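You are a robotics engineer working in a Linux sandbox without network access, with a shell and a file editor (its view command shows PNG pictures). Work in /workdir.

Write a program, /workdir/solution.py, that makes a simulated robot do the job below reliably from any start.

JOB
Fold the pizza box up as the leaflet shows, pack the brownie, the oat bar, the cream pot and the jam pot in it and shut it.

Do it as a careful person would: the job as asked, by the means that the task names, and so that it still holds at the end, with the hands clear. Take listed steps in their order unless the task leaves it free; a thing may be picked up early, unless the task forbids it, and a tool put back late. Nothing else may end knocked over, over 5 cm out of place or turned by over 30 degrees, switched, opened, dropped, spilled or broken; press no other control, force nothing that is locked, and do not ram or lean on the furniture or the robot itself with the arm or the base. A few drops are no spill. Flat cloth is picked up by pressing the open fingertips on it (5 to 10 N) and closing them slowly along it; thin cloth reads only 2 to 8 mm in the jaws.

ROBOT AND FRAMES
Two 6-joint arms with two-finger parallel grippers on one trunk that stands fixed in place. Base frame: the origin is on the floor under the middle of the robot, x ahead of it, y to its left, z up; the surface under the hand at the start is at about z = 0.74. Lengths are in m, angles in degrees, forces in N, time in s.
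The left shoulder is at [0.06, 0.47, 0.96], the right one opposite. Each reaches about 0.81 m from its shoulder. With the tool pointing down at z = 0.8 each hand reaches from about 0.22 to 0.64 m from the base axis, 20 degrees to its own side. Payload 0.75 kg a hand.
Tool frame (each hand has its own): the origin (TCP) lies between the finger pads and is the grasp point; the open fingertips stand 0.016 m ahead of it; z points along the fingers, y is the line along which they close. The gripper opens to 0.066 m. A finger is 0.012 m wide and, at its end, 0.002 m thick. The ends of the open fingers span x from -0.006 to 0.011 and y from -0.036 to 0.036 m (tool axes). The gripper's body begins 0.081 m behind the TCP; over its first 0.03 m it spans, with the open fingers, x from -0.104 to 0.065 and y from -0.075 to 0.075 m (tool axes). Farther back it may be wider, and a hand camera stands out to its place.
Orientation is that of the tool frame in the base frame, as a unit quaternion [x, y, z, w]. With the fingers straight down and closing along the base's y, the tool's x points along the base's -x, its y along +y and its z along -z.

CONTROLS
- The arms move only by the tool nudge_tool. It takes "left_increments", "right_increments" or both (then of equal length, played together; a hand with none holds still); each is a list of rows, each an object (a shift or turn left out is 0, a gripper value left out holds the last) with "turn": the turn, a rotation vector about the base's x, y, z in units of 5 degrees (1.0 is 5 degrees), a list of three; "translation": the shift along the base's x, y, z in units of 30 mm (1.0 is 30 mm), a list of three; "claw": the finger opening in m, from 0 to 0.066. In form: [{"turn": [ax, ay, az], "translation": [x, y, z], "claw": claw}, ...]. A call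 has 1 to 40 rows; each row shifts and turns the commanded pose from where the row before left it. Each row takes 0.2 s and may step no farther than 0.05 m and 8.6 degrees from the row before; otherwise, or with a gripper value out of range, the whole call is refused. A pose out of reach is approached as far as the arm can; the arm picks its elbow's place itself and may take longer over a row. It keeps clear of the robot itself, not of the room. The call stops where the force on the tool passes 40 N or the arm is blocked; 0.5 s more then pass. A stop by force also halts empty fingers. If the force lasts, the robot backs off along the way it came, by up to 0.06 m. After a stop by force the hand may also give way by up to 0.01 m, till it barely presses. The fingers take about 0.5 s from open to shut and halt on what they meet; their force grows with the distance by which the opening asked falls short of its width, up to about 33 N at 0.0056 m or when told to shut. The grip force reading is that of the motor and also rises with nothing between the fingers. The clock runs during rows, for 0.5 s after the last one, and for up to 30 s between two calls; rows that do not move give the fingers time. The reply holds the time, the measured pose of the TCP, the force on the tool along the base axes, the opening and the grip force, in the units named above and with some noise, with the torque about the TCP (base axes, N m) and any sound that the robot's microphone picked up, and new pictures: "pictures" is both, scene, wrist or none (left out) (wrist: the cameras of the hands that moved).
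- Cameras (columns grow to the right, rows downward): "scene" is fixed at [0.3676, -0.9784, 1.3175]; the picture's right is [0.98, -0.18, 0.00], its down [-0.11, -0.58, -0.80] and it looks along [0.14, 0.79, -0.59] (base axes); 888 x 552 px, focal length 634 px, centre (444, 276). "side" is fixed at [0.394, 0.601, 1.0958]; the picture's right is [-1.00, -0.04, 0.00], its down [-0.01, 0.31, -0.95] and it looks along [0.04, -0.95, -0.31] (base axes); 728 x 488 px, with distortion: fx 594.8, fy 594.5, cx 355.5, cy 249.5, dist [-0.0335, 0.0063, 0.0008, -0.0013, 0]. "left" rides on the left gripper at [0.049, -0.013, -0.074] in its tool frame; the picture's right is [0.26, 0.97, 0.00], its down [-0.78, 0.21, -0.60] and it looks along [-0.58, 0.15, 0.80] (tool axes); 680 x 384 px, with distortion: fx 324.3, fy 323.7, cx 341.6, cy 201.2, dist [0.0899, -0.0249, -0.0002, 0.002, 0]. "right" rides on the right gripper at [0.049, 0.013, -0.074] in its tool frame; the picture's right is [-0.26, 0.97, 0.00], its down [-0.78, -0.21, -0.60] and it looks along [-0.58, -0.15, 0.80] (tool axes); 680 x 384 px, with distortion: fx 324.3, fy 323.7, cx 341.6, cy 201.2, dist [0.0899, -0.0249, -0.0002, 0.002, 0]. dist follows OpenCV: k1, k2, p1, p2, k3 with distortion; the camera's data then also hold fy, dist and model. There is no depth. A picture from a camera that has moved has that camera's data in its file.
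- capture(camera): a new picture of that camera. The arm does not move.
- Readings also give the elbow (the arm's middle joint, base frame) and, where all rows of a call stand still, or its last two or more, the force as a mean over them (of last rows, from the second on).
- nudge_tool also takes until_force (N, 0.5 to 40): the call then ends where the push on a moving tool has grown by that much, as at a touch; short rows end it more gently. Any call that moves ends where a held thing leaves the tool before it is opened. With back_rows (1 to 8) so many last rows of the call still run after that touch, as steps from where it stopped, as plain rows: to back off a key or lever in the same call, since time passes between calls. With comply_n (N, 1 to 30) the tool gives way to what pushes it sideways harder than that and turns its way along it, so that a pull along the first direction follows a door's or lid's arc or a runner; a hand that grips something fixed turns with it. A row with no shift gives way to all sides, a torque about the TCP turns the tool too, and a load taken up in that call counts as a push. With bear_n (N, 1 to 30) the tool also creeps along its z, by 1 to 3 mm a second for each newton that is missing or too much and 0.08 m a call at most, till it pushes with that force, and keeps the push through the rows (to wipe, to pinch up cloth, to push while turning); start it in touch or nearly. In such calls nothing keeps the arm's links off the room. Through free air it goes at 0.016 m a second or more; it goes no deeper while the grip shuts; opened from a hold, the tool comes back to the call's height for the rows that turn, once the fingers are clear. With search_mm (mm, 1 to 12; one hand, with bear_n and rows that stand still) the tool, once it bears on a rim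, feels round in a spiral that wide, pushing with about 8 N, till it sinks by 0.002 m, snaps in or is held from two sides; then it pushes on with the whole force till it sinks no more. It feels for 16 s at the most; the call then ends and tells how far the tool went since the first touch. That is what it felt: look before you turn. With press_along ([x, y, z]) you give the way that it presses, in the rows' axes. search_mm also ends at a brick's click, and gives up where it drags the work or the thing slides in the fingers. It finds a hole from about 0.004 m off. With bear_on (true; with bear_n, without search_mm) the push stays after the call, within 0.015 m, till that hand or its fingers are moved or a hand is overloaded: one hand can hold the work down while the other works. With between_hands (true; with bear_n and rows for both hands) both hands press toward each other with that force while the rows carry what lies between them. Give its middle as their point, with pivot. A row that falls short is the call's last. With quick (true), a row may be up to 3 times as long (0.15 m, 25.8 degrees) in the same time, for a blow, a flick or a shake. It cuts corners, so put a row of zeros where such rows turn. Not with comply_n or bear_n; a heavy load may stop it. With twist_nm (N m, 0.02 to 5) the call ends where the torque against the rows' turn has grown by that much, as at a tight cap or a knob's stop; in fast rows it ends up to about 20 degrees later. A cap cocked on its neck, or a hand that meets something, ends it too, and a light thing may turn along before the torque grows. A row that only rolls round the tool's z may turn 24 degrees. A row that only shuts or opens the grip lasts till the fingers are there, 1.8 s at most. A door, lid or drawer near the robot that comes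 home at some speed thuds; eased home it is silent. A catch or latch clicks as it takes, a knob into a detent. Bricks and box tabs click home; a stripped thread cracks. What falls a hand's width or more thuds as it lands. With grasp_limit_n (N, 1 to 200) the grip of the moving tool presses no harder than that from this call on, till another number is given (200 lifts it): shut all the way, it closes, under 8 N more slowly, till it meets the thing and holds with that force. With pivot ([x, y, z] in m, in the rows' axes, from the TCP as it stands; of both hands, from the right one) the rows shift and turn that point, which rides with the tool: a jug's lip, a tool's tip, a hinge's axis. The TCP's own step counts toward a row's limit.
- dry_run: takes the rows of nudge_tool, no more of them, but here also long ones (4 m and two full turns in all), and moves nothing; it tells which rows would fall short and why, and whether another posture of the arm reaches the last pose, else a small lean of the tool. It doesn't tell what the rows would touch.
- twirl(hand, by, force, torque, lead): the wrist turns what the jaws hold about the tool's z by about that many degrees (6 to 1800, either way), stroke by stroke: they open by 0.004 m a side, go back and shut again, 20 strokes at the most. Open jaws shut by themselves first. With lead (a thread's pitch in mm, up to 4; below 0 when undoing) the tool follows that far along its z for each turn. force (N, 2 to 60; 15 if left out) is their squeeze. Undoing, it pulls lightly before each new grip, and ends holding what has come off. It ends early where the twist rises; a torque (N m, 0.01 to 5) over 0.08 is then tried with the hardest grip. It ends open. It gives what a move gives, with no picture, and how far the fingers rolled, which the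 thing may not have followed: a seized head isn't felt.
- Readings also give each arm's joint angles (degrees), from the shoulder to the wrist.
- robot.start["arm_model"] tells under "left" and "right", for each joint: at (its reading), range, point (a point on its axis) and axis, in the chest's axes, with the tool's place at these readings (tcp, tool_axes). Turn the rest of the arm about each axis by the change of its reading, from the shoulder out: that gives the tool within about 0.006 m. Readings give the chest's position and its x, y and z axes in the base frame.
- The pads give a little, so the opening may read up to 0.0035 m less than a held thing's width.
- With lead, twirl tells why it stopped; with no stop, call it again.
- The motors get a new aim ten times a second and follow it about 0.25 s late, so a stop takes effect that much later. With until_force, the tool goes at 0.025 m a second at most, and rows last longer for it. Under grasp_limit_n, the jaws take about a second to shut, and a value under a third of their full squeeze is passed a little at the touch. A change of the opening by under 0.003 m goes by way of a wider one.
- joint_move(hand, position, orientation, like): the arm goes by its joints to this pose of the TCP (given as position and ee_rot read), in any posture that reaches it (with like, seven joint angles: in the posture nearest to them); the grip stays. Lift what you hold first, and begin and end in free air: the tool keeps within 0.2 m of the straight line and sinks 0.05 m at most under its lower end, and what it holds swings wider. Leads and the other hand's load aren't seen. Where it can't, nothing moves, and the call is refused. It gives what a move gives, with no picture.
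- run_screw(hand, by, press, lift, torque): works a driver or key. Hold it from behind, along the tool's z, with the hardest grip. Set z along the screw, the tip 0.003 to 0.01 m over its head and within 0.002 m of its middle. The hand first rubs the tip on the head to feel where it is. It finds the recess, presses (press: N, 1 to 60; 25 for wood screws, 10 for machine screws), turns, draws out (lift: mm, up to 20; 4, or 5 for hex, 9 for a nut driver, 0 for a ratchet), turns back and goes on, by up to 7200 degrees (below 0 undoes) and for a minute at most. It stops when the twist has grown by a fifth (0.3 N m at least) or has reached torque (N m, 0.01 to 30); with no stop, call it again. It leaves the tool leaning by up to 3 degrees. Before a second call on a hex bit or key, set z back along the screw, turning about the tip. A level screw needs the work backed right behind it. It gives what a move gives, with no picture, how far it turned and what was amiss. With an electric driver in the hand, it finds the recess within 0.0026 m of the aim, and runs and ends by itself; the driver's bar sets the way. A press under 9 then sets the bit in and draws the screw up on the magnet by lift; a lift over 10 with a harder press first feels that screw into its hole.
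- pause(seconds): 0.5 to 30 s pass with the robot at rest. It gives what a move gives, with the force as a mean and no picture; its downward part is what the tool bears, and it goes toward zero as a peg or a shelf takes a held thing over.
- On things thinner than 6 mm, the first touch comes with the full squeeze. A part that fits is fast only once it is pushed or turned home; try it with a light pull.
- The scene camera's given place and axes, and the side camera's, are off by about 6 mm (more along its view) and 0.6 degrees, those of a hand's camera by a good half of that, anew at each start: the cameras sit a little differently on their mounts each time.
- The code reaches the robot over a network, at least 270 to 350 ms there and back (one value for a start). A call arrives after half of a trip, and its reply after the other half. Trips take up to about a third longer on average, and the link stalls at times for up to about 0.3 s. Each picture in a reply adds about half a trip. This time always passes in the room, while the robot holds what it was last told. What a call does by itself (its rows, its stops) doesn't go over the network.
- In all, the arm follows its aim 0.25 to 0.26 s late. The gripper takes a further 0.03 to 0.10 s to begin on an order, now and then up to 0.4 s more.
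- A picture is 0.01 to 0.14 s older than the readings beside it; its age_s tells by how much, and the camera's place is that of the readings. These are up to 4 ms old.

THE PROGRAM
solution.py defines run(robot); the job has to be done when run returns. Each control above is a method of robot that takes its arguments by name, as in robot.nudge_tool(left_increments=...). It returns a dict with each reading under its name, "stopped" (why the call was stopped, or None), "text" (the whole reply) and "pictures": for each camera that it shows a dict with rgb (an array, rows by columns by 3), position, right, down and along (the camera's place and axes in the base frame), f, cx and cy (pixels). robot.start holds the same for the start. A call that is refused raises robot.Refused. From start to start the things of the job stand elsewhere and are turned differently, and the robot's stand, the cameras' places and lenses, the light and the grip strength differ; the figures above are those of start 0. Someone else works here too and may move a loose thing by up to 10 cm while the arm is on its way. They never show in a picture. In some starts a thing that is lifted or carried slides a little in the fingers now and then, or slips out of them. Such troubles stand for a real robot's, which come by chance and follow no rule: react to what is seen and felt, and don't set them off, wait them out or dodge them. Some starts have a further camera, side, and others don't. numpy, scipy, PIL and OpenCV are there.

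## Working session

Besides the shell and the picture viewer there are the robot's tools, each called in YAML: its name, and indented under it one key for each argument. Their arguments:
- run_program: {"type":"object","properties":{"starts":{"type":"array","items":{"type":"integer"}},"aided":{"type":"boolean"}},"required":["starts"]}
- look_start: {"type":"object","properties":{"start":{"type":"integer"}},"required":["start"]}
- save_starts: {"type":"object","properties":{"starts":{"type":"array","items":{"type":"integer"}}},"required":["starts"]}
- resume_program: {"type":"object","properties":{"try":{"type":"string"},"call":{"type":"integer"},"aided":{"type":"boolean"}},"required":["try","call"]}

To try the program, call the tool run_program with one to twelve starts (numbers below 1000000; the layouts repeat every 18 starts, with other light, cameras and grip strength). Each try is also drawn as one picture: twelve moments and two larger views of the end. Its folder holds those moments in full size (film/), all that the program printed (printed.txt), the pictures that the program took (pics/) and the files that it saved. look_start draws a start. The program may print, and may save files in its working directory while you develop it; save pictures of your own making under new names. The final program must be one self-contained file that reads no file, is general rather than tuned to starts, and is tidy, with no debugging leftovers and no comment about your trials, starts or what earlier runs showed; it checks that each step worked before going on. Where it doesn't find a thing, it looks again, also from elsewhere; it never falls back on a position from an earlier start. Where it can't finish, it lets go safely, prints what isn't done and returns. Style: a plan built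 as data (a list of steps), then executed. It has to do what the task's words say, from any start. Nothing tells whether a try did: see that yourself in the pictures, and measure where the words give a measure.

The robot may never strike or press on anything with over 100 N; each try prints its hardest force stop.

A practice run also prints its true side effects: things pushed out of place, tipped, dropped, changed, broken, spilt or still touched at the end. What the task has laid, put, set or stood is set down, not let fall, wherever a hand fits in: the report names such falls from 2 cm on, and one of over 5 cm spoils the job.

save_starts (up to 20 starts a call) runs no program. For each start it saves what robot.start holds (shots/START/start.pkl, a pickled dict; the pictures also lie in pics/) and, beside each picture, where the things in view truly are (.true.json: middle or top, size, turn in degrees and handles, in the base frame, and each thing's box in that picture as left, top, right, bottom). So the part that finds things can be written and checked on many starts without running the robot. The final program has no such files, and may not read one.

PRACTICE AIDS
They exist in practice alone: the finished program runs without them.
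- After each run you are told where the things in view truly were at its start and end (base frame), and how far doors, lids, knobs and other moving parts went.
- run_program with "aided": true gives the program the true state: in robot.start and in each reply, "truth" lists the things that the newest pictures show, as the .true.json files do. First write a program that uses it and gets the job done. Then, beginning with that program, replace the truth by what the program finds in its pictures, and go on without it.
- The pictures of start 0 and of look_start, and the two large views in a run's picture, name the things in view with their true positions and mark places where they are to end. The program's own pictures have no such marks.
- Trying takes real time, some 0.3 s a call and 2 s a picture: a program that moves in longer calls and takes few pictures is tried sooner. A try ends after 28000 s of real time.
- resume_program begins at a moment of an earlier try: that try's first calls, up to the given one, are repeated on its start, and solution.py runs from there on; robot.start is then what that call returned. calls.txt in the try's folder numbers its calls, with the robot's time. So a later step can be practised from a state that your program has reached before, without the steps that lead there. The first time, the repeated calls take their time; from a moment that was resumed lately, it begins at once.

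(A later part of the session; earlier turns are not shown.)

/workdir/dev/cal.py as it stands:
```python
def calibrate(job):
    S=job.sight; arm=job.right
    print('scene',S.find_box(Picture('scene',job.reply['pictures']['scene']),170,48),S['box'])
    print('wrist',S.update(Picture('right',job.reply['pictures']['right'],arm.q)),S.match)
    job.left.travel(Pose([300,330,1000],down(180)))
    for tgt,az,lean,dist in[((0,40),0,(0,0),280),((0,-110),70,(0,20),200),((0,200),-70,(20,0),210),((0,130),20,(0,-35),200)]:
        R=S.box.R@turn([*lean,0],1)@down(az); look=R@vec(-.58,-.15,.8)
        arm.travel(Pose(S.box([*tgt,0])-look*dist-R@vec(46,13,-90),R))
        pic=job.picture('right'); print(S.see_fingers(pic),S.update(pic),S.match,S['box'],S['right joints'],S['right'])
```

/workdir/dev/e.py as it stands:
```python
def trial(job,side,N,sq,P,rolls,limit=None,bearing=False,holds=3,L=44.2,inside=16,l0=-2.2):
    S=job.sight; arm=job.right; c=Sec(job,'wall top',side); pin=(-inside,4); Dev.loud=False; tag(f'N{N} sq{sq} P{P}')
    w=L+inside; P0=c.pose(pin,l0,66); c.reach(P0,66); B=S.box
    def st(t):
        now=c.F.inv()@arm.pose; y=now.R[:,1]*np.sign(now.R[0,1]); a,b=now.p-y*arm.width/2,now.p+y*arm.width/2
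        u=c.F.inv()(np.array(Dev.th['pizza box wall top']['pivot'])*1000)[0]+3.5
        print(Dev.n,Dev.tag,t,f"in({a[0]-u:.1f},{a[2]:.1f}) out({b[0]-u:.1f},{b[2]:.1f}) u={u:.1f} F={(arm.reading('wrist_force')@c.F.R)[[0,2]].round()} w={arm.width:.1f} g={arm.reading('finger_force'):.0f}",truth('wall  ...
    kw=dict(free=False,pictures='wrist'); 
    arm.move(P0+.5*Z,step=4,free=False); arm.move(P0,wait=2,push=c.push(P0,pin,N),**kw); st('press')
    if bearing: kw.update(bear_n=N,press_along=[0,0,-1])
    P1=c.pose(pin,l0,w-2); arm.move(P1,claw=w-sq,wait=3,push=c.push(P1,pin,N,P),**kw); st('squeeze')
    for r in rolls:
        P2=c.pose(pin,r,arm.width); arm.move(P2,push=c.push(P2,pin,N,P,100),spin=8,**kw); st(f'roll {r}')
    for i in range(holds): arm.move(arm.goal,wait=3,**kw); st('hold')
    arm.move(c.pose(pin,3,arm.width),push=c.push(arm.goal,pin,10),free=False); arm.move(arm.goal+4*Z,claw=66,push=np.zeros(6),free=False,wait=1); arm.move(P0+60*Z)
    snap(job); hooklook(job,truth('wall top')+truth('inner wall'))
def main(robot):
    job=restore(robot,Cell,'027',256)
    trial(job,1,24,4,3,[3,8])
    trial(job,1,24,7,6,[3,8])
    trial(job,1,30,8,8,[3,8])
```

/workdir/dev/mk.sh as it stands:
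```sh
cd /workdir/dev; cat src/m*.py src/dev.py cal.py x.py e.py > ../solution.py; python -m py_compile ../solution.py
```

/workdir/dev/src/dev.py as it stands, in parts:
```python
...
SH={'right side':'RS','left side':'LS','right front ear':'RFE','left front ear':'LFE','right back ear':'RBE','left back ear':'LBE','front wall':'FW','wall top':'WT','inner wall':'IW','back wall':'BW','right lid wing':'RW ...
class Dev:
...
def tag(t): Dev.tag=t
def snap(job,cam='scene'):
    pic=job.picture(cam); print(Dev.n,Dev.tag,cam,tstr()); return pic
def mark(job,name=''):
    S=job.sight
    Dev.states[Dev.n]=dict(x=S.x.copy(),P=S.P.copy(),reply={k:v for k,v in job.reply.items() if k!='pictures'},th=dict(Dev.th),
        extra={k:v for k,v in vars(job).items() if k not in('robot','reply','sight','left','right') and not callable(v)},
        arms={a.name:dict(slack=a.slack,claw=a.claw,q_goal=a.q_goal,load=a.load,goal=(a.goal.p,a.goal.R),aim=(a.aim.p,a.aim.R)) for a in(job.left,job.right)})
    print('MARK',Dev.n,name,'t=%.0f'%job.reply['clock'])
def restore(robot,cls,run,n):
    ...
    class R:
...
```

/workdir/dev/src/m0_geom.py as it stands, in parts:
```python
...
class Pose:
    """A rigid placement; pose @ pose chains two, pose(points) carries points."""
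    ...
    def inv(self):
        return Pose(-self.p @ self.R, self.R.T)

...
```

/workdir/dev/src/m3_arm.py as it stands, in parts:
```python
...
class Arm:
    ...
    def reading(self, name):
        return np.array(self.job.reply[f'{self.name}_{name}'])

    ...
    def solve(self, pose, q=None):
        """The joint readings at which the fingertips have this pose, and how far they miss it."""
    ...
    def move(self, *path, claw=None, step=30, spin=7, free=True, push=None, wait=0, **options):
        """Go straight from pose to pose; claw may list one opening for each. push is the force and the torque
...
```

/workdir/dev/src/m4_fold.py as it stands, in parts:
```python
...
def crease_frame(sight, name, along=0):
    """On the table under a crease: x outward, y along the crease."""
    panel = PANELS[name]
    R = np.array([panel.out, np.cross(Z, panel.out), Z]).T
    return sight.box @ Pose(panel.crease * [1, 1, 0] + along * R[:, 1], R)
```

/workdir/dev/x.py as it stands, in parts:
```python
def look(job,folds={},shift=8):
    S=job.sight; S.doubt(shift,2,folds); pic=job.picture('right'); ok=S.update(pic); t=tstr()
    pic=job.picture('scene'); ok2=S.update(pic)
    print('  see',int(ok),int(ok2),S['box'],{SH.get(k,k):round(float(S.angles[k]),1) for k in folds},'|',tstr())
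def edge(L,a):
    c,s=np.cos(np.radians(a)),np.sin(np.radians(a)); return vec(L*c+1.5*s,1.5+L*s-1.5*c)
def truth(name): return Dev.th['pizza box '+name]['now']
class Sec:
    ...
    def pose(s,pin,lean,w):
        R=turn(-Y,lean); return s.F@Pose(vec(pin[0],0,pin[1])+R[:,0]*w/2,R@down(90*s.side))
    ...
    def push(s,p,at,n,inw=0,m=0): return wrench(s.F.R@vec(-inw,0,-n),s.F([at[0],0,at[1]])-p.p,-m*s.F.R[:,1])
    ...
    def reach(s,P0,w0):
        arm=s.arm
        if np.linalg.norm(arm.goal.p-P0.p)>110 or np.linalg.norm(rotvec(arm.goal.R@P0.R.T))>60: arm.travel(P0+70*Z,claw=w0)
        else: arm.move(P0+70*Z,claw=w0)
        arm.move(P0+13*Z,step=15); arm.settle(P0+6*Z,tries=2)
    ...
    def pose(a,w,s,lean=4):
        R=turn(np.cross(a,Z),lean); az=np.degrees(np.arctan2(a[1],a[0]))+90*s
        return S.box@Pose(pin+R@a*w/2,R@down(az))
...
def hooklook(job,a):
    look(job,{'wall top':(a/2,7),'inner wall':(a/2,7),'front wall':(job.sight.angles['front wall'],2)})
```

resume_program:
  try: "027_start0"
  call: 256
  aided: true

```text
start 0: the program ran to its end; ended at 649 s after 52 calls; force stops 0; side effects: none; picture: runs/028_start0/film.png
truly, at the start (base frame, m): pizza box middle [0.462, -0.25, 0.741], turned 169.0 degrees; brownie middle [0.557, 0.09, 0.757], turned -98.0 degrees; pizza box inside top [0.462, -0.252, 0.743], turned 169.0 degrees; oat bar middle [0.535, 0.0, 0.755], turned -15.0 degrees; cream pot middle [0.449, 0.113, 0.755], turned -102.0 degrees; jam pot middle [0.431, 0.025, 0.755], turned -102.0 degrees; pizza box right side middle [0.356, -0.23, 0.741], turned to 0.0 degrees (shut 90.0, open 0.0); pizza box right front ear middle [0.378, -0.116, 0.741], turned to -0.0 degrees (shut 90.0, open 0.0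); pizza box front wall middle [0.484, -0.139, 0.741], turned to -0.0 degrees (shut 90.0, open 0.0); pizza box wall top middle [0.488, -0.114, 0.741], turned to 0.0 degrees (shut 90.0, open 0.0); pizza box right back ear middle [0.335, -0.34, 0.741], turned to 0.0 degrees (shut 90.0, open 0.0); pizza box back wall middle [0.441, -0.361, 0.741], turned to -0.0 degrees (shut 90.0, open 0.0); pizza box inner wall middle [0.493, -0.09, 0.741], turned to 0.0 degrees (shut 90.0, open 0.0); snack tray middle [0.494, 0.057, 0.742], turned -102.0 degrees; pizza box left side middle [0.569, -0.27, 0.741], turned to 0.0 degrees (shut 90.0, open 0.0); pizza box left front ear middle [0.59, -0.157, 0.741], turned to -0.0 degrees (shut 90.0, open 0.0)
truly, at the end (base frame, m): pizza box middle [0.437, -0.295, 0.742], turned 171.0 degrees; brownie middle [0.557, 0.09, 0.757], turned -98.0 degrees; pizza box inside top [0.437, -0.297, 0.743], turned 171.0 degrees; oat bar middle [0.535, 0.0, 0.755], turned -15.0 degrees; cream pot middle [0.449, 0.113, 0.755], turned -102.0 degrees; jam pot middle [0.431, 0.025, 0.755], turned -102.0 degrees; pizza box inner wall middle [0.462, -0.135, 0.742], turned to 0.8 degrees (shut 90.0, open 0.0); pizza box wall top middle [0.458, -0.159, 0.742], turned to 0.9 degrees (shut 90.0, open 0.0); pizza box front wall middle [0.454, -0.183, 0.742], turned to -0.0 degrees (shut 90.0, open 0.0); pizza box left front ear middle [0.517, -0.213, 0.769], turned to 79.1 degrees (shut 90.0, open 0.0); pizza box right front ear middle [0.389, -0.191, 0.767], turned to 74.5 degrees (shut 90.0, open 0.0); pizza box left side middle [0.528, -0.309, 0.762], turned to 74.4 degrees (shut 90.0, open 0.0); pizza box right side middle [0.348, -0.282, 0.763], turned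 to 81.7 degrees (shut 90.0, open 0.0); snack tray middle [0.494, 0.057, 0.742], turned -102.0 degrees; pizza box left back ear middle [0.491, -0.399, 0.768], turned to 75.6 degrees (shut 90.0, open 0.0); pizza box right back ear middle [0.357, -0.378, 0.766], turned to 75.8 degrees (shut 90.0, open 0.0)
truly, parts that move: pizza box right side turns from 90 (shut) to 0 (open) degrees: 0 at the start, 0 to 83.1 on the way, 81.7 at the end; pizza box right front ear turns from 90 (shut) to 0 (open) degrees: -0 at the start, -0 to 74.7 on the way, 74.5 at the end; pizza box front wall turns from 90 (shut) to 0 (open) degrees: -0 at the start, -0.2 to 0.2 on the way, -0 at the end; pizza box wall top turns from 90 (shut) to 0 (open) degrees: 0 at the start, 0 to 8.2 on the way, 0.9 at the end; pizza box right back ear turns from 90 (shut) to 0 (open) degrees: 0 at the start, 0 to 76.2 on the way, 75.8 at the end; pizza box back wall turns from 90 (shut) to 0 (open) degrees: -0 at the start, -0.1 to 0.1 on the way, 0 at the end; pizza box inner wall turns from 90 (shut) to 0 (open) degrees: 0 at the start, 0 to 8.5 on the way, 0.8 at the end; pizza box left side turns from 90 (shut) to 0 (open) degrees: 0 at the start, 0 to 74.4 on the way, 74.4 at the end
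=-0.7 F=[11. 18.] w=60.7 g=13 1.7 0.9
263 N24 sq4 P3 roll 3 in(-15.8,3.7) out(44.8,6.8) u=-1.7 F=[11. 18.] w=60.7 g=12 4.8 4.2
264 N24 sq4 P3 roll 8 in(-15.8,3.5) out(43.6,11.4) u=-1.7 F=[11. 18.] w=59.9 g=11 8.0 7.5
265 N24 sq4 P3 hold in(-15.9,3.5) out(43.5,11.4) u=-1.7 F=[11. 18.] w=59.9 g=11 8.1 7.6
266 N24 sq4 P3 hold in(-16.0,3.4) out(43.4,11.5) u=-1.7 F=[10. 18.] w=59.9 g=11 8.1 7.6
267 N24 sq4 P3 hold in(-16.0,3.5) out(43.4,11.6) u=-1.7 F=[11. 18.] w=59.9 g=10 8.2 7.7
271 N24 sq4 P3 scene IW=1 LBE=76 LFE=79 LS=74 RBE=76 RFE=75 RS=82 WT=1 box=[ 444. -277.] 171.0 tilt=0
  see 1 1 [ 445.4 -276.   740.3  171.7] {'WT': 0.7, 'IW': 0.6, 'FW': 0.3} | IW=1 LBE=76 LFE=79 LS=74 RBE=76 RFE=75 RS=82 WT=1 box=[ 444. -277.] 171.0 tilt=0
279 N24 sq7 P6 press in(-16.2,3.8) out(49.3,1.7) u=-1.3 F=[ 9. 28.] w=65.5 g=0 0.9 0.8
280 N24 sq7 P6 squeeze in(-13.7,3.8) out(44.8,1.9) u=-6.6 F=[ 6. 18.] w=58.5 g=17 1.5 0.8
281 N24 sq7 P6 roll 3 in(-13.9,3.6) out(44.1,6.3) u=-6.6 F=[12. 21.] w=58.1 g=15 4.4 3.9
282 N24 sq7 P6 roll 8 in(-13.7,3.5) out(43.5,11.2) u=-6.6 F=[12. 20.] w=57.7 g=14 7.6 7.4
283 N24 sq7 P6 hold in(-13.7,3.6) out(43.4,11.4) u=-6.6 F=[11. 20.] w=57.7 g=15 7.8 7.6
284 N24 sq7 P6 hold in(-13.8,3.6) out(43.3,11.4) u=-6.6 F=[12. 20.] w=57.7 g=14 7.8 7.6
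285 N24 sq7 P6 hold in(-13.6,3.6) out(43.1,11.4) u=-6.6 F=[12. 19.] w=57.3 g=14 7.8 7.6
289 N24 sq7 P6 scene IW=1 LBE=76 LFE=79 LS=74 RBE=76 RFE=75 RS=82 WT=1 box=[ 441. -285.] 171.0 tilt=0
  see 1 1 [ 442.  -284.3  740.3  171.5] {'WT': 0.6, 'IW': -0.0, 'FW': 0.7} | IW=1 LBE=76 LFE=79 LS=74 RBE=76 RFE=75 RS=82 WT=1 box=[ 441. -285.] 171.0 tilt=0
296 N30 sq8 P8 press in(-15.0,3.4) out(50.8,1.2) u=-1.0 F=[ 9. 35.] w=65.9 g=0 1.0 0.9
297 N30 sq8 P8 squeeze in(-14.8,3.5) out(44.8,1.3) u=-5.2 F=[19. 25.] w=59.6 g=25 2.0 1.0
298 N30 sq8 P8 roll 3 in(-15.2,3.6) out(44.0,6.3) u=-5.2 F=[16. 25.] w=59.2 g=24 4.9 4.7
299 N30 sq8 P8 roll 8 in(-14.9,3.3) out(42.6,11.2) u=-5.2 F=[18. 26.] w=58.1 g=19 8.2 8.5
300 N30 sq8 P8 hold in(-13.9,3.2) out(43.2,11.3) u=-6.2 F=[16. 26.] w=57.7 g=18 8.2 8.5
301 N30 sq8 P8 hold in(-14.1,3.3) out(43.0,11.3) u=-6.2 F=[16. 26.] w=57.7 g=18 8.2 8.5
302 N30 sq8 P8 hold in(-14.2,3.3) out(42.9,11.3) u=-6.2 F=[15. 25.] w=57.7 g=18 8.2 8.5
306 N30 sq8 P8 scene IW=1 LBE=76 LFE=79 LS=74 RBE=76 RFE=74 RS=82 WT=1 box=[ 437. -295.] 171.0 tilt=0
  see 1 1 [ 438.1 -294.5  740.3  171.5] {'WT': 0.4, 'IW': -0.1, 'FW': 0.7} | IW=1 LBE=76 LFE=79 LS=74 RBE=76 RFE=74 RS=82 WT=1 box=[ 437. -295.] 171.0 tilt=0
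```

```bash
cd /workdir/dev; python - <<'E'
s=open('e.py').read()
s=s.replace("""        P2=c.pose(pin,r,arm.width); arm.move(P2,push=c.push(P2,pin,N,P,100),spin=8,**kw); st(f'roll {r}')""",
"""        A=np.arange(0,130,.5); C=np.array([edge(L,a)-[-inside,3] for a in A]); ch=np.interp(r,np.degrees(np.arctan2(C[:,1]+1.5,C[:,0])),np.linalg.norm(C,axis=1))
        claw=arm.claw-3.3 if arm.claw>ch-sq+1 else arm.claw
        P2=c.pose(pin,r,ch); arm.move(P2,claw=claw,push=c.push(P2,pin,N,P,100+4*r),spin=8,**kw); st(f'roll {r} ch={ch:.1f} claw={claw:.1f}')""")
s=s[:s.index('def main')]+"""def main(robot):
    job=restore(robot,Cell,'027',256)
    trial(job,1,26,5,4,[8,14,20,26,32,38,44,49],holds=1)
"""
open('e.py','w').write(s)
E
sh mk.sh
```

```text
(no output)
```

resume_program:
  try: "027_start0"
  call: 256
  aided: true

```text
start 0: the program ran to its end; ended at 612 s after 22 calls; force stops 0; side effects: none; picture: runs/029_start0/film.png
truly, at the start (base frame, m): pizza box middle [0.462, -0.25, 0.741], turned 169.0 degrees; brownie middle [0.557, 0.09, 0.757], turned -98.0 degrees; pizza box inside top [0.462, -0.252, 0.743], turned 169.0 degrees; oat bar middle [0.535, 0.0, 0.755], turned -15.0 degrees; cream pot middle [0.449, 0.113, 0.755], turned -102.0 degrees; jam pot middle [0.431, 0.025, 0.755], turned -102.0 degrees; pizza box right side middle [0.356, -0.23, 0.741], turned to 0.0 degrees (shut 90.0, open 0.0); pizza box right front ear middle [0.378, -0.116, 0.741], turned to -0.0 degrees (shut 90.0, open 0.0); pizza box front wall middle [0.484, -0.139, 0.741], turned to -0.0 degrees (shut 90.0, open 0.0); pizza box wall top middle [0.488, -0.114, 0.741], turned to 0.0 degrees (shut 90.0, open 0.0); pizza box right back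 ear middle [0.335, -0.34, 0.741], turned to 0.0 degrees (shut 90.0, open 0.0); pizza box back wall middle [0.441, -0.361, 0.741], turned to -0.0 degrees (shut 90.0, open 0.0); pizza box inner wall middle [0.493, -0.09, 0.741], turned to 0.0 degrees (shut 90.0, open 0.0); snack tray middle [0.494, 0.057, 0.742], turned -102.0 degrees; pizza box left side middle [0.569, -0.27, 0.741], turned to 0.0 degrees (shut 90.0, open 0.0); pizza box left front ear middle [0.59, -0.157, 0.741], turned to -0.0 degrees (shut 90.0, open 0.0)
truly, at the end (base frame, m): pizza box middle [0.441, -0.296, 0.742], turned 172.0 degrees; brownie middle [0.557, 0.09, 0.757], turned -98.0 degrees; pizza box inside top [0.44, -0.298, 0.743], turned 172.0 degrees; oat bar middle [0.535, 0.0, 0.755], turned -15.0 degrees; cream pot middle [0.449, 0.113, 0.755], turned -102.0 degrees; jam pot middle [0.431, 0.025, 0.755], turned -102.0 degrees; pizza box inner wall middle [0.464, -0.135, 0.746], turned to -1.5 degrees (shut 90.0, open 0.0); pizza box wall top middle [0.461, -0.159, 0.742], turned to 11.2 degrees (shut 90.0, open 0.0); pizza box front wall middle [0.457, -0.184, 0.742], turned to -0.1 degrees (shut 90.0, open 0.0); pizza box left front ear middle [0.52, -0.213, 0.769], turned to 78.9 degrees (shut 90.0, open 0.0); pizza box right front ear middle [0.391, -0.192, 0.767], turned to 74.4 degrees (shut 90.0, open 0.0); snack tray middle [0.494, 0.057, 0.742], turned -102.0 degrees; pizza box left side middle [0.532, -0.309, 0.762], turned to 74.4 degrees (shut 90.0, open 0.0); pizza box right side middle [0.352, -0.283, 0.763], turned to 81.8 degrees (shut 90.0, open 0.0); pizza box left back ear middle [0.496, -0.399, 0.768], turned to 75.4 degrees (shut 90.0, open 0.0); pizza box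 right back ear middle [0.362, -0.38, 0.766], turned to 75.6 degrees (shut 90.0, open 0.0)
truly, parts that move: pizza box right side turns from 90 (shut) to 0 (open) degrees: 0 at the start, 0 to 81.8 on the way, 81.8 at the end; pizza box right front ear turns from 90 (shut) to 0 (open) degrees: -0 at the start, -0 to 74.7 on the way, 74.4 at the end; pizza box front wall turns from 90 (shut) to 0 (open) degrees: -0 at the start, -2.1 to 0.2 on the way, -0.1 at the end; pizza box wall top turns from 90 (shut) to 0 (open) degrees: 0 at the start, 0 to 34.3 on the way, 11.2 at the end; pizza box right back ear turns from 90 (shut) to 0 (open) degrees: 0 at the start, 0 to 76.1 on the way, 75.6 at the end; pizza box back wall turns from 90 (shut) to 0 (open) degrees: -0 at the start, -0 to -0 on the way, 0 at the end; pizza box inner wall turns from 90 (shut) to 0 (open) degrees: 0 at the start, -1.6 to 15 on the way, -1.5 at the end; pizza box left side turns from 90 (shut) to 0 (open) degrees: 0 at the start, 0 to 74.4 on the way, 74.4 at the end
262 N26 sq5 P4 press in(-16.8,3.6) out(48.6,1.2) u=0.4 F=[11. 30.] w=65.5 g=0 0.8 0.8
263 N26 sq5 P4 squeeze in(-16.5,3.8) out(44.6,1.6) u=-1.7 F=[14. 20.] w=61.1 g=20 1.6 0.7
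264 N26 sq5 P4 roll 8 ch=59.8 claw=55.2 in(-15.0,3.8) out(43.2,11.5) u=-2.8 F=[13. 19.] w=58.8 g=13 7.9 7.6
265 N26 sq5 P4 roll 14 ch=59.2 claw=55.2 in(-15.0,3.7) out(41.9,17.5) u=-3.8 F=[13. 20.] w=58.5 g=11 12.0 11.7
266 N26 sq5 P4 roll 20 ch=58.4 claw=51.9 in(-12.0,3.7) out(39.9,22.2) u=-5.9 F=[12. 18.] w=55.1 g=9 15.8 14.8
267 N26 sq5 P4 roll 26 ch=57.4 claw=51.9 in(-12.1,3.8) out(37.0,27.2) u=-5.9 F=[13. 18.] w=54.4 g=7 22.6 15.0
268 N26 sq5 P4 roll 32 ch=56.2 claw=51.9 in(-12.1,4.2) out(33.4,32.6) u=-5.9 F=[13. 18.] w=53.6 g=4 30.1 15.0
269 N26 sq5 P4 roll 38 ch=54.8 claw=48.6 in(-7.4,4.7) out(31.8,35.1) u=-10.0 F=[11. 16.] w=49.6 g=6 34.3 13.9
270 N26 sq5 P4 r p=[   6.3 -137.9   21. ] d=[ 6.3  3.3 -1.5] dr=[-0.2 -0.4 -0.8] F=[1. 2. 6.] T=[ 2. -0. -1.] w=47.7 g=0.1 stopped in row 1 (right hand): the held thing left the tool; the commanded pose is now the  IW=-1 LBE=75 LFE=79 LS=74 RBE=76 RFE=74 RS=82 WT=12 box=[ 440. -290.] 172.0 tilt=0
270 N26 sq5 P4 roll 44 ch=53.3 claw=48.6 in(-0.0,4.4) out(34.2,37.6) u=-17.3 F=[-2.  6.] w=47.7 g=0 12.0 -1.3
271 N26 sq5 P4 roll 49 ch=51.9 claw=45.3 in(0.0,4.4) out(28.3,35.8) u=-16.3 F=[-2. 28.] w=42.2 g=0 11.2 -1.2
272 N26 sq5 P4 hold in(-0.1,4.2) out(28.1,35.6) u=-16.3 F=[ 0. 28.] w=42.2 g=0 11.0 -1.2
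276 N26 sq5 P4 scene IW=-2 LBE=75 LFE=79 LS=74 RBE=76 RFE=74 RS=82 WT=11 box=[ 441. -296.] 172.0 tilt=0
  see 1 1 [ 441.5 -294.9  740.3  172. ] {'WT': 5.7, 'IW': 4.2, 'FW': 0.6} | IW=-2 LBE=75 LFE=79 LS=74 RBE=76 RFE=74 RS=82 WT=11 box=[ 441. -296.] 172.0 tilt=0
```

```bash
cd /workdir/dev; cat > e.py <<'E'

def trial(job,name,N,G,P,rolls,L,inside,l0=-2.0,along=0,a0=0):
    S=job.sight; arm=job.right; pin=(-inside,4); Dev.loud=False; tag(f'{SH[name]} N{N} G{G} P{P}')
    side=min((1,-1),key=lambda s:max(abs(arm.solve(Sec(job,name,s,along).pose(pin,l,60))[0][5]) for l in(0,45)))
    c=Sec(job,name,side,along); print('side',side,[arm.solve(c.pose(pin,l,60)) for l in (0,48)])
    w=L+inside; P0=c.pose(pin,l0,66); c.reach(P0,66); B=S.box
    def st(t):
        now=c.F.inv()@arm.pose; y=now.R[:,1]*np.sign(now.R[0,1]); a,b=now.p-y*arm.width/2,now.p+y*arm.width/2
        u=c.F.inv()(np.array(Dev.th['pizza box '+name]['pivot'])*1000)[0]+3.5*(name=='wall top')
        print(Dev.n,Dev.tag,t,f"in({a[0]-u:.1f},{a[2]:.1f}) out({b[0]-u:.1f},{b[2]:.1f}) u={u:.1f} F={(arm.reading('wrist_force')@c.F.R)[[0,2]].round()} w={arm.width:.1f} g={arm.reading('finger_force'):.0f}",truth(name),truth('inner wall') if name=='wall top' else '')
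    kw=dict(free=False,pictures='wrist'); 
    arm.move(P0+.5*Z,step=4,free=False); arm.move(P0,wait=2,push=c.push(P0,pin,N),**kw); st('press')
    P1=c.pose(pin,l0,w-1); arm.move(P1,claw=20,wait=4,push=c.push(P1,pin,N,P),grasp_limit_n=G,**kw); st('squeeze')
    for r in rolls:
        A=np.arange(0,130,.5); C=np.array([edge(L,a)-[-inside,3] for a in A]); ch=np.interp(r,np.degrees(np.arctan2(C[:,1]+1.5,C[:,0])),np.linalg.norm(C,axis=1))
        P2=c.pose(pin,r,ch-1); arm.move(P2,push=c.push(P2,pin,N,P,100+3*r),spin=5,**kw); st(f'roll {r} ch={ch:.1f}')
    arm.move(c.pose(pin,r-22,arm.width),push=c.push(arm.goal,pin,10),free=False); arm.move(arm.goal+4*Z,claw=66,push=np.zeros(6),free=False,wait=1,grasp_limit_n=200); arm.move(P0+70*Z)
    snap(job)
    if name=='wall top': hooklook(job,truth('wall top')+truth('inner wall'))
    else: look(job,{name:(truth(name),5)})
    mark(job)
def main(robot):
    job=restore(robot,Cell,'027',256)
    trial(job,'wall top',26,6,4,[8,20,30,40,48],44.2,16)
    trial(job,'left lid wing',26,8,4,[8,20,30,40,48],35.8,22)
    trial(job,'lid flap',26,4,4,[8,20,30,40,48],33.4,22)
E
sed -i "s/print(Dev.n,Dev.tag,cam,tstr()); return pic/return pic/" src/dev.py; sh mk.sh
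```

```text
(no output)
```

resume_program:
  try: "027_start0"
  call: 256
  aided: true

```text
start 0: the program ran to its end; ended at 668 s after 52 calls; force stops 1, the hardest at 40 N; side effects: none; picture: runs/030_start0/film.png
truly, at the start (base frame, m): pizza box middle [0.462, -0.25, 0.741], turned 169.0 degrees; brownie middle [0.557, 0.09, 0.757], turned -98.0 degrees; pizza box inside top [0.462, -0.252, 0.743], turned 169.0 degrees; oat bar middle [0.535, 0.0, 0.755], turned -15.0 degrees; cream pot middle [0.449, 0.113, 0.755], turned -102.0 degrees; jam pot middle [0.431, 0.025, 0.755], turned -102.0 degrees; pizza box right side middle [0.356, -0.23, 0.741], turned to 0.0 degrees (shut 90.0, open 0.0); pizza box right front ear middle [0.378, -0.116, 0.741], turned to -0.0 degrees (shut 90.0, open 0.0); pizza box front wall middle [0.484, -0.139, 0.741], turned to -0.0 degrees (shut 90.0, open 0.0); pizza box wall top middle [0.488, -0.114, 0.741], turned to 0.0 degrees (shut 90.0, open 0.0); pizza box right back ear middle [0.335, -0.34, 0.741], turned to 0.0 degrees (shut 90.0, open 0.0); pizza box back wall middle [0.441, -0.361, 0.741], turned to -0.0 degrees (shut 90.0, open 0.0); pizza box inner wall middle [0.493, -0.09, 0.741], turned to 0.0 degrees (shut 90.0, open 0.0); snack tray middle [0.494, 0.057, 0.742], turned -102.0 degrees; pizza box left side middle [0.569, -0.27, 0.741], turned to 0.0 degrees (shut 90.0, open 0.0); pizza box left front ear middle [0.59, -0.157, 0.741], turned to -0.0 degrees (shut 90.0, open 0.0)
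truly, at the end (base frame, m): pizza box middle [0.411, -0.279, 0.742], turned 172.0 degrees; brownie middle [0.557, 0.09, 0.757], turned -98.0 degrees; pizza box inside top [0.411, -0.281, 0.743], turned 172.0 degrees; oat bar middle [0.535, 0.0, 0.755], turned -15.0 degrees; cream pot middle [0.449, 0.113, 0.755], turned -102.0 degrees; jam pot middle [0.431, 0.025, 0.755], turned -102.0 degrees; pizza box lid flap middle [0.368, -0.601, 0.742], turned to 0.8 degrees (shut 90.0, open 0.0); pizza box lid middle [0.381, -0.498, 0.741], turned to 0.3 degrees (shut 90.0, open 0.0); pizza box left lid wing middle [0.479, -0.514, 0.742], turned to 0.4 degrees (shut 90.0, open 0.0); pizza box right lid wing middle [0.283, -0.488, 0.742], turned to 0.2 degrees (shut 90.0, open 0.0); pizza box back wall middle [0.396, -0.391, 0.742], turned to -0.3 degrees (shut 90.0, open 0.0); pizza box left back ear middle [0.465, -0.381, 0.767], turned to 75.5 degrees (shut 90.0, open 0.0); pizza box right back ear middle [0.333, -0.364, 0.766], turned to 75.7 degrees (shut 90.0, open 0.0); blue tea towel middle [0.45, 0.394, 0.767], its own corners [[0.509, 0.474, 0.75], [0.459, 0.427, 0.745], [0.368, 0.312, 0.746], [0.485, 0.405, 0.773]], 19% lying open; pizza box left side middle [0.5, -0.291, 0.763], turned to 80.0 degrees (shut 90.0, open 0.0); pizza box right side middle [0.322, -0.267, 0.763], turned to 81.7 degrees (shut 90.0, open 0.0)
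truly, parts that move: pizza box right side turns from 90 (shut) to 0 (open) degrees: 0 at the start, 0 to 81.8 on the way, 81.7 at the end; pizza box right front ear turns from 90 (shut) to 0 (open) degrees: -0 at the start, -0 to 74.7 on the way, 74.6 at the end; pizza box front wall turns from 90 (shut) to 0 (open) degrees: -0 at the start, -0.2 to 0.3 on the way, 0.2 at the end; pizza box wall top turns from 90 (shut) to 0 (open) degrees: 0 at the start, 0 to 48.7 on the way, 21.7 at the end; pizza box right back ear turns from 90 (shut) to 0 (open) degrees: 0 at the start, 0 to 76.1 on the way, 75.7 at the end; pizza box back wall turns from 90 (shut) to 0 (open) degrees: -0 at the start, -0.5 to 0.2 on the way, -0.3 at the end; pizza box inner wall turns from 90 (shut) to 0 (open) degrees: 0 at the start, 0 to 14.5 on the way, 0.5 at the end; pizza box left side turns from 90 (shut) to 0 (open) degrees: 0 at the start, 0 to 92.3 on the way, 80 at the end
 0.8} | LBE=76 LFE=79 LS=74 RBE=76 RFE=75 RS=82 WT=22 box=[ 440. -286.] 171.0 tilt=0
MARK 273  t=606
side -1 [(array([ 21. ,  45.6,  78.6,  -1.7,  56.3, -60.2]), np.float64(0.00019155165090064)), (array([  34.3,   35. ,  116.1, -109.4,   32.6,   52.8]), np.float64(0.00031297284564265883))]
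278 LW N26 G8 P4 press in(55.4,2.8) out(121.3,0.8) u=-76.1 F=[ 8. 29.] w=65.9 g=0 0.4 
279 LW N26 G8 P4 squeeze in(55.1,2.9) out(87.9,1.0) u=-76.1 F=[-4. 25.] w=32.9 g=4 0.4 
280 LW N26 G8 P4 roll 8 ch=57.3 in(55.2,3.1) out(81.7,6.1) u=-76.1 F=[-7. 26.] w=26.6 g=6 0.4 
281 LW N26 G8 P4 roll 20 ch=55.2 in(54.9,3.4) out(86.4,14.3) u=-76.1 F=[ 7. 19.] w=33.3 g=7 0.4 
282 LW N26 G8 P4 roll 30 ch=52.4 in(55.3,4.3) out(85.6,21.4) u=-76.1 F=[ 8. 14.] w=34.8 g=5 0.4 
283 LW N26 G8 P4 roll 40 ch=48.8 in(53.8,4.8) out(80.9,26.6) u=-76.1 F=[ 9. 20.] w=34.8 g=5 0.4 
284 LW N26 G8 P4 roll 48 ch=45.5 in(54.6,5.2) out(77.4,30.0) u=-76.1 F=[10. 22.] w=33.7 g=5 0.4 
285 LW N26 G8 P4 r p=[-74.8   6.4  12.1] d=[-0.2  6.4  0.7] dr=[ 1.2  7.9 -0.6] F=[-4. -1. -0.] T=[-1.  0.  1.] w=24.1 g=0.3 stopped in row 4 (right hand): the held thing left the tool; the commanded pose is now the  
  see 1 1 [ 403.2 -288.1  740.3  173.3] {'LW': 1.4} | LBE=76 LFE=79 LS=80 RBE=76 RFE=75 RS=82 WT=22 box=[ 407. -289.] 173.0 tilt=0
MARK 290  t=636
side -1 [(array([-22.8,  23.9, 123. ,  -1.7,  33.7, -15.7]), np.float64(0.0002551037128590479)), (array([  6.9,  32.2, 123.4, -60.9,  58.1,  62.4]), np.float64(0.0003959239219583029))]
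296 LF N26 G4 P4 press in(-22.1,3.2) out(43.8,0.8) u=-0.7 F=[-0. 23.] w=65.9 g=0 0.0 
297 LF N26 G4 P4 squeeze in(-21.6,3.0) out(33.9,1.0) u=-2.6 F=[ 6. 16.] w=55.5 g=3 0.4 
298 LF N26 G4 P4 roll 8 ch=54.9 in(-20.7,3.2) out(16.7,8.3) u=-0.5 F=[-2. 13.] w=37.7 g=0 0.6 
299 LF N26 G4 P4 roll 20 ch=52.8 in(-21.2,3.9) out(-2.7,10.5) u=7.9 F=[-0. 14.] w=19.6 g=0 0.6 
300 LF N26 G4 P4 roll 30 ch=49.9 in(-21.3,4.7) out(-4.5,14.1) u=8.0 F=[ 4. 11.] w=19.2 g=0 0.6 
301 LF N26 G4 P4 roll 40 ch=46.2 in(-21.8,5.0) out(-7.1,17.0) u=8.0 F=[ 4. 11.] w=18.9 g=0 0.6 
302 LF N26 G4 P4 roll 48 ch=42.8 in(-22.6,5.5) out(-10.1,19.1) u=8.0 F=[ 5. 14.] w=18.5 g=0 0.6 
304 LF N26 G4 P4 r p=[ -0.2 304.6  18.8] d=[-0.2  9.6  6.7] dr=[0.9 0.4 0.5] F=[ 2. -1. 10.] T=[-6. -1.  1.] w=65.1 g=0.0 stopped in row 2 (right hand): the force on the tool passed its limit at 40 N (the reading  
  see 1 1 [ 408.6 -278.   740.2  172.8] {'LF': 1.0} | LBE=76 LS=80 LF=1 RBE=76 RS=82 box=[ 411. -279.] 172.0 tilt=0
MARK 308  t=666
```

```bash
cd /workdir; cut -c1-200 $(ls -d runs/*|tail -1)/printed.txt | head -14
```

```text
side 1 [(array([40.8, 52.1, 65.4, -1.6, 63. , 49.5]), np.float64(0.00044686304054700047)), (array([ 25.4,  41.4, 100.5,  80.3,  39.7, -34.6]), np.float64(0.0004005119444172939))]
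261 WT N26 G6 P4 press in(-13.9,3.6) out(52.0,1.4) u=0.4 F=[ 8. 29.] w=65.9 g=0 0.8 0.8
262 WT N26 G6 P4 squeeze in(-13.7,3.6) out(44.4,1.7) u=-1.8 F=[14. 20.] w=58.1 g=7 1.2 0.5
263 WT N26 G6 P4 roll 8 ch=59.8 in(-13.7,3.6) out(43.4,11.5) u=-2.8 F=[14. 20.] w=57.7 g=6 7.6 6.8
264 WT N26 G6 P4 roll 20 ch=58.4 in(-13.8,3.9) out(39.1,22.9) u=-4.0 F=[13. 19.] w=56.2 g=5 15.9 14.2
265 WT N26 G6 P4 roll 30 ch=56.6 in(-13.8,4.0) out(33.8,31.1) u=-4.0 F=[12. 17.] w=54.8 g=3 27.6 14.5
266 WT N26 G6 P4 roll 40 ch=54.3 in(-12.5,4.9) out(28.0,38.8) u=-5.0 F=[ 9. 21.] w=52.9 g=5 39.8 14.5
267 WT N26 G6 P4 roll 48 ch=52.2 in(-12.0,5.2) out(21.8,42.9) u=-5.0 F=[ 9. 23.] w=50.7 g=4 48.7 14.3
268 WT N26 G6 P4 r p=[   4.3 -144.6   14.2] d=[ 4.3  0.3 -0.9] dr=[-3.7 -1.3 -0.8] F=[-5. -3.  1.] T=[ 1. -2.  1.] w=38.9 g=0.0 stopped in row 4 (right hand): the held thing left the tool; the command
  see 1 1 [ 441.1 -284.9  740.3  171.6] {'WT': 12.5, 'IW': 10.2, 'FW': 0.8} | LBE=76 LFE=79 LS=74 RBE=76 RFE=75 RS=82 WT=22 box=[ 440. -286.] 171.0 tilt=0
MARK 273  t=606
side -1 [(array([ 21. ,  45.6,  78.6,  -1.7,  56.3, -60.2]), np.float64(0.00019155165090064)), (array([  34.3,   35. ,  116.1, -109.4,   32.6,   52.8]), np.float64(0.00031297284564265883))]
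278 LW N26 G8 P4 press in(55.4,2.8) out(121.3,0.8) u=-76.1 F=[ 8. 29.] w=65.9 g=0 0.4 
279 LW N26 G8 P4 squeeze in(55.1,2.9) out(87.9,1.0) u=-76.1 F=[-4. 25.] w=32.9 g=4 0.4 
```

```bash
cd /workdir/dev; python - <<'E'
s=open('e.py').read()
s=s.replace("    arm.move(c.pose(pin,r-22,arm.width),push=c.push(arm.goal,pin,10),free=False); arm.move(arm.goal+4*Z,claw=66,push=np.zeros(6),free=False,wait=1,grasp_limit_n=200); arm.move(P0+70*Z)",
"    arm.move(c.pose(pin,r,arm.width)+3*Z,claw=66,push=np.zeros(6),free=False,wait=1,grasp_limit_n=200); arm.move(arm.goal+-30*arm.goal.R[:,2],P0+70*Z)")
s=s.replace("print('side',side,[arm.solve(c.pose(pin,l,60)) for l in (0,48)])","pass").replace("; st('press')","").replace("    mark(job)\n","").replace("f'{SH[name]} N{N} G{G} P{P}'","f'{SH[name]} N{N} G{G} l{l0}'")
s=s[:s.index('def main')]+"""def main(robot):
    job=restore(robot,Cell,'030',273); Dev.loud=False
    for l0 in(-.5,-1.3,-2.1,-3,-4): trial(job,'lid flap',24,7,3,[5],33.4,26,l0=l0)
    for l0 in(-.5,-1.3,-2.1,-3,-4): trial(job,'left lid wing',24,7,3,[5],35.8,24,l0=l0,along=-232)
    mark(job)
"""
open('e.py','w').write(s)
s=open('x.py').read()
s=s.replace("    print('  see',","    if Dev.loud or not(ok and ok2): print('  see',")
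open('x.py','w').write(s)
E
python - <<'E'
for f in ('m0_geom','m1_card','m4_fold'): exec(open(f'/workdir/dev/src/{f}.py').read())
class S: box=Pose()
for n,a in(('left lid wing',-232),('right lid wing',232)): print(crease_frame(S,n,a).p)
E
sh mk.sh
```

```text
[-81.5 232.    0. ]
[ 81.5 232.    0. ]
```

resume_program:
  try: "030_start0"
  call: 273
  aided: true

```text
start 0: the program ran to its end; ended at 770 s after 122 calls; force stops 0; side effects: none; picture: runs/031_start0/film.png
truly, at the start (base frame, m): pizza box middle [0.462, -0.25, 0.741], turned 169.0 degrees; brownie middle [0.557, 0.09, 0.757], turned -98.0 degrees; pizza box inside top [0.462, -0.252, 0.743], turned 169.0 degrees; oat bar middle [0.535, 0.0, 0.755], turned -15.0 degrees; cream pot middle [0.449, 0.113, 0.755], turned -102.0 degrees; jam pot middle [0.431, 0.025, 0.755], turned -102.0 degrees; pizza box right side middle [0.356, -0.23, 0.741], turned to 0.0 degrees (shut 90.0, open 0.0); pizza box right front ear middle [0.378, -0.116, 0.741], turned to -0.0 degrees (shut 90.0, open 0.0); pizza box front wall middle [0.484, -0.139, 0.741], turned to -0.0 degrees (shut 90.0, open 0.0); pizza box wall top middle [0.488, -0.114, 0.741], turned to 0.0 degrees (shut 90.0, open 0.0); pizza box right back ear middle [0.335, -0.34, 0.741], turned to 0.0 degrees (shut 90.0, open 0.0); pizza box back wall middle [0.441, -0.361, 0.741], turned to -0.0 degrees (shut 90.0, open 0.0); pizza box inner wall middle [0.493, -0.09, 0.741], turned to 0.0 degrees (shut 90.0, open 0.0); snack tray middle [0.494, 0.057, 0.742], turned -102.0 degrees; pizza box left side middle [0.569, -0.27, 0.741], turned to 0.0 degrees (shut 90.0, open 0.0); pizza box left front ear middle [0.59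, -0.157, 0.741], turned to -0.0 degrees (shut 90.0, open 0.0)
truly, at the end (base frame, m): pizza box middle [0.406, -0.22, 0.742], turned 164.0 degrees; brownie middle [0.557, 0.09, 0.757], turned -98.0 degrees; pizza box inside top [0.405, -0.222, 0.743], turned 164.0 degrees; oat bar middle [0.535, 0.0, 0.755], turned -15.0 degrees; cream pot middle [0.449, 0.113, 0.755], turned -102.0 degrees; jam pot middle [0.431, 0.025, 0.755], turned -102.0 degrees; pizza box left lid wing middle [0.44, -0.463, 0.742], turned to 0.3 degrees (shut 90.0, open 0.0); pizza box lid middle [0.346, -0.433, 0.741], turned to 0.0 degrees (shut 90.0, open 0.0); pizza box left back ear middle [0.447, -0.33, 0.768], turned to 75.4 degrees (shut 90.0, open 0.0); pizza box lid flap middle [0.319, -0.533, 0.742], turned to 0.5 degrees (shut 90.0, open 0.0); pizza box back wall middle [0.375, -0.329, 0.742], turned to -0.0 degrees (shut 90.0, open 0.0); pizza box right lid wing middle [0.25, -0.41, 0.742], turned to 0.2 degrees (shut 90.0, open 0.0); pizza box right back ear middle [0.317, -0.293, 0.766], turned to 75.7 degrees (shut 90.0, open 0.0); pizza box left side middle [0.494, -0.245, 0.762], turned to 74.4 degrees (shut 90.0, open 0.0); blue tea towel middle [0.45, 0.394, 0.767], its own corners [[0.509, 0.474, 0.75], [0.459, 0.427, 0.745], [0.368, 0.312, 0.746], [0.485, 0.405, 0.773]], 19% lying open; pizza box right side middle [0.319, -0.196, 0.763], turned to 81.7 degrees (shut 90.0, open 0.0)
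truly, parts that move: pizza box right side turns from 90 (shut) to 0 (open) degrees: 0 at the start, 0 to 81.8 on the way, 81.7 at the end; pizza box right front ear turns from 90 (shut) to 0 (open) degrees: -0 at the start, -0 to 74.7 on the way, 74.6 at the end; pizza box front wall turns from 90 (shut) to 0 (open) degrees: -0 at the start, -0.2 to 0.2 on the way, -0 at the end; pizza box wall top turns from 90 (shut) to 0 (open) degrees: 0 at the start, 0 to 48.7 on the way, 21.9 at the end; pizza box right back ear turns from 90 (shut) to 0 (open) degrees: 0 at the start, 0 to 76.1 on the way, 75.7 at the end; pizza box back wall turns from 90 (shut) to 0 (open) degrees: -0 at the start, -0.2 to -0 on the way, -0 at the end; pizza box inner wall turns from 90 (shut) to 0 (open) degrees: 0 at the start, 0 to 14.5 on the way, 0.5 at the end; pizza box left side turns from 90 (shut) to 0 (open) degrees: 0 at the start, 0 to 74.4 on the way, 74.4 at the end
279 LF N24 G7 l-0.5 squeeze in(-25.6,3.2) out(33.6,2.9) u=0.1 F=[ 7. 20.] w=59.2 g=9 0.4 
280 LF N24 G7 l-0.5 roll 5 ch=59.1 in(-25.1,3.4) out(33.2,8.5) u=-1.6 F=[ 5. 13.] w=58.5 g=6 8.0 
292 LF N24 G7 l-1.3 squeeze in(-25.7,3.2) out(33.4,1.9) u=-0.5 F=[ 6. 19.] w=59.2 g=7 0.4 
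293 LF N24 G7 l-1.3 roll 5 ch=59.1 in(-25.4,3.4) out(21.0,7.2) u=-0.2 F=[-0. 13.] w=46.6 g=0 0.7 
304 LF N24 G7 l-2.1 squeeze in(-24.8,3.1) out(33.7,0.9) u=0.6 F=[ 9. 20.] w=58.5 g=6 0.7 
305 LF N24 G7 l-2.1 roll 5 ch=59.1 in(-24.5,3.3) out(33.4,8.0) u=-0.2 F=[ 6. 14.] w=58.1 g=5 12.2 
316 LF N24 G7 l-3 squeeze in(-17.2,3.5) out(39.8,1.0) u=0.1 F=[13. 20.] w=57.0 g=6 0.1 
317 LF N24 G7 l-3 roll 5 ch=59.1 in(-16.7,3.3) out(22.0,6.4) u=-2.6 F=[-0. 14.] w=38.9 g=0 0.2 
328 LF N24 G7 l-4 squeeze in(-17.4,3.8) out(40.2,0.8) u=-0.1 F=[13. 23.] w=57.7 g=6 0.3 
329 LF N24 G7 l-4 roll 5 ch=59.1 in(-16.7,3.1) out(16.1,6.0) u=-1.3 F=[-1. 11.] w=32.9 g=0 0.3 
340 LW N24 G7 l-0.5 squeeze in(-24.8,3.1) out(34.3,2.4) u=-2.1 F=[13. 14.] w=59.2 g=7 0.5 
341 LW N24 G7 l-0.5 roll 5 ch=59.6 in(-25.2,3.2) out(33.1,8.1) u=-3.0 F=[12. 15.] w=58.5 g=9 8.9 
352 LW N24 G7 l-1.3 squeeze in(-23.1,3.3) out(34.6,2.3) u=-2.1 F=[13. 14.] w=57.7 g=6 0.5 
353 LW N24 G7 l-1.3 roll 5 ch=59.6 in(-23.6,2.8) out(17.4,5.5) u=-1.9 F=[ 1. 20.] w=41.1 g=1 0.2 
365 LW N24 G7 l-2.1 squeeze in(-26.0,3.2) out(33.6,1.0) u=-0.8 F=[12. 15.] w=59.6 g=9 1.0 
366 LW N24 G7 l-2.1 roll 5 ch=59.6 in(-26.1,3.1) out(33.0,7.3) u=-2.7 F=[12. 14.] w=59.2 g=8 11.7 
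377 LW N24 G7 l-3 squeeze in(-23.5,3.0) out(34.5,0.6) u=-1.9 F=[12. 15.] w=58.1 g=6 0.6 
378 LW N24 G7 l-3 roll 5 ch=59.6 in(-24.0,2.9) out(27.6,7.1) u=-2.9 F=[ 7. 18.] w=51.8 g=0 0.3 
389 LW N24 G7 l-4 squeeze in(-17.8,3.3) out(34.6,0.4) u=-1.4 F=[11. 11.] w=52.5 g=5 0.3 
390 LW N24 G7 l-4 roll 5 ch=59.6 in(-18.0,3.2) out(33.3,7.3) u=-5.5 F=[12. 14.] w=51.4 g=7 11.6 
MARK 395  t=769
```

```bash
cd /workdir; cut -c1-150 $(ls -d runs/*|tail -1)/printed.txt | head -12
```

```text
279 LF N24 G7 l-0.5 squeeze in(-25.6,3.2) out(33.6,2.9) u=0.1 F=[ 7. 20.] w=59.2 g=9 0.4 
280 LF N24 G7 l-0.5 roll 5 ch=59.1 in(-25.1,3.4) out(33.2,8.5) u=-1.6 F=[ 5. 13.] w=58.5 g=6 8.0 
292 LF N24 G7 l-1.3 squeeze in(-25.7,3.2) out(33.4,1.9) u=-0.5 F=[ 6. 19.] w=59.2 g=7 0.4 
293 LF N24 G7 l-1.3 roll 5 ch=59.1 in(-25.4,3.4) out(21.0,7.2) u=-0.2 F=[-0. 13.] w=46.6 g=0 0.7 
304 LF N24 G7 l-2.1 squeeze in(-24.8,3.1) out(33.7,0.9) u=0.6 F=[ 9. 20.] w=58.5 g=6 0.7 
305 LF N24 G7 l-2.1 roll 5 ch=59.1 in(-24.5,3.3) out(33.4,8.0) u=-0.2 F=[ 6. 14.] w=58.1 g=5 12.2 
316 LF N24 G7 l-3 squeeze in(-17.2,3.5) out(39.8,1.0) u=0.1 F=[13. 20.] w=57.0 g=6 0.1 
317 LF N24 G7 l-3 roll 5 ch=59.1 in(-16.7,3.3) out(22.0,6.4) u=-2.6 F=[-0. 14.] w=38.9 g=0 0.2 
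328 LF N24 G7 l-4 squeeze in(-17.4,3.8) out(40.2,0.8) u=-0.1 F=[13. 23.] w=57.7 g=6 0.3 
329 LF N24 G7 l-4 roll 5 ch=59.1 in(-16.7,3.1) out(16.1,6.0) u=-1.3 F=[-1. 11.] w=32.9 g=0 0.3 
340 LW N24 G7 l-0.5 squeeze in(-24.8,3.1) out(34.3,2.4) u=-2.1 F=[13. 14.] w=59.2 g=7 0.5 
341 LW N24 G7 l-0.5 roll 5 ch=59.6 in(-25.2,3.2) out(33.1,8.1) u=-3.0 F=[12. 15.] w=58.5 g=9 8.9 
```

```bash
cd /workdir/dev; python - <<'E'
s=open('e.py').read()
s=s.replace("    arm.move(c.pose(pin,r,arm.width)+3*Z,claw=66,push=np.zeros(6),free=False,wait=1,grasp_limit_n=200); arm.move(arm.goal+-30*arm.goal.R[:,2],P0+70*Z)",
"    arm.move(c.pose(pin,r,arm.width)+4*Z,claw=min(66,arm.width+4),push=np.zeros(6),free=False,wait=1,grasp_limit_n=200); arm.move(arm.goal+-30*arm.goal.R[:,2],P0+70*Z,claw=[arm.claw,66])")
s=s[:s.index('def main')]+"""def main(robot):
    job=restore(robot,Cell,'030',273); Dev.loud=False
    for l0 in(0,-1,-1.5,-2,-3,-4): trial(job,'lid flap',26,14,5,[5],33.4,26,l0=l0)
    for l0 in(0,-1,-1.5,-2,-3,-4): trial(job,'left lid wing',26,14,5,[5],35.8,24,l0=l0,along=-232)
    mark(job)
"""
open('e.py','w').write(s)
E
sh mk.sh
```

```text
(no output)
```

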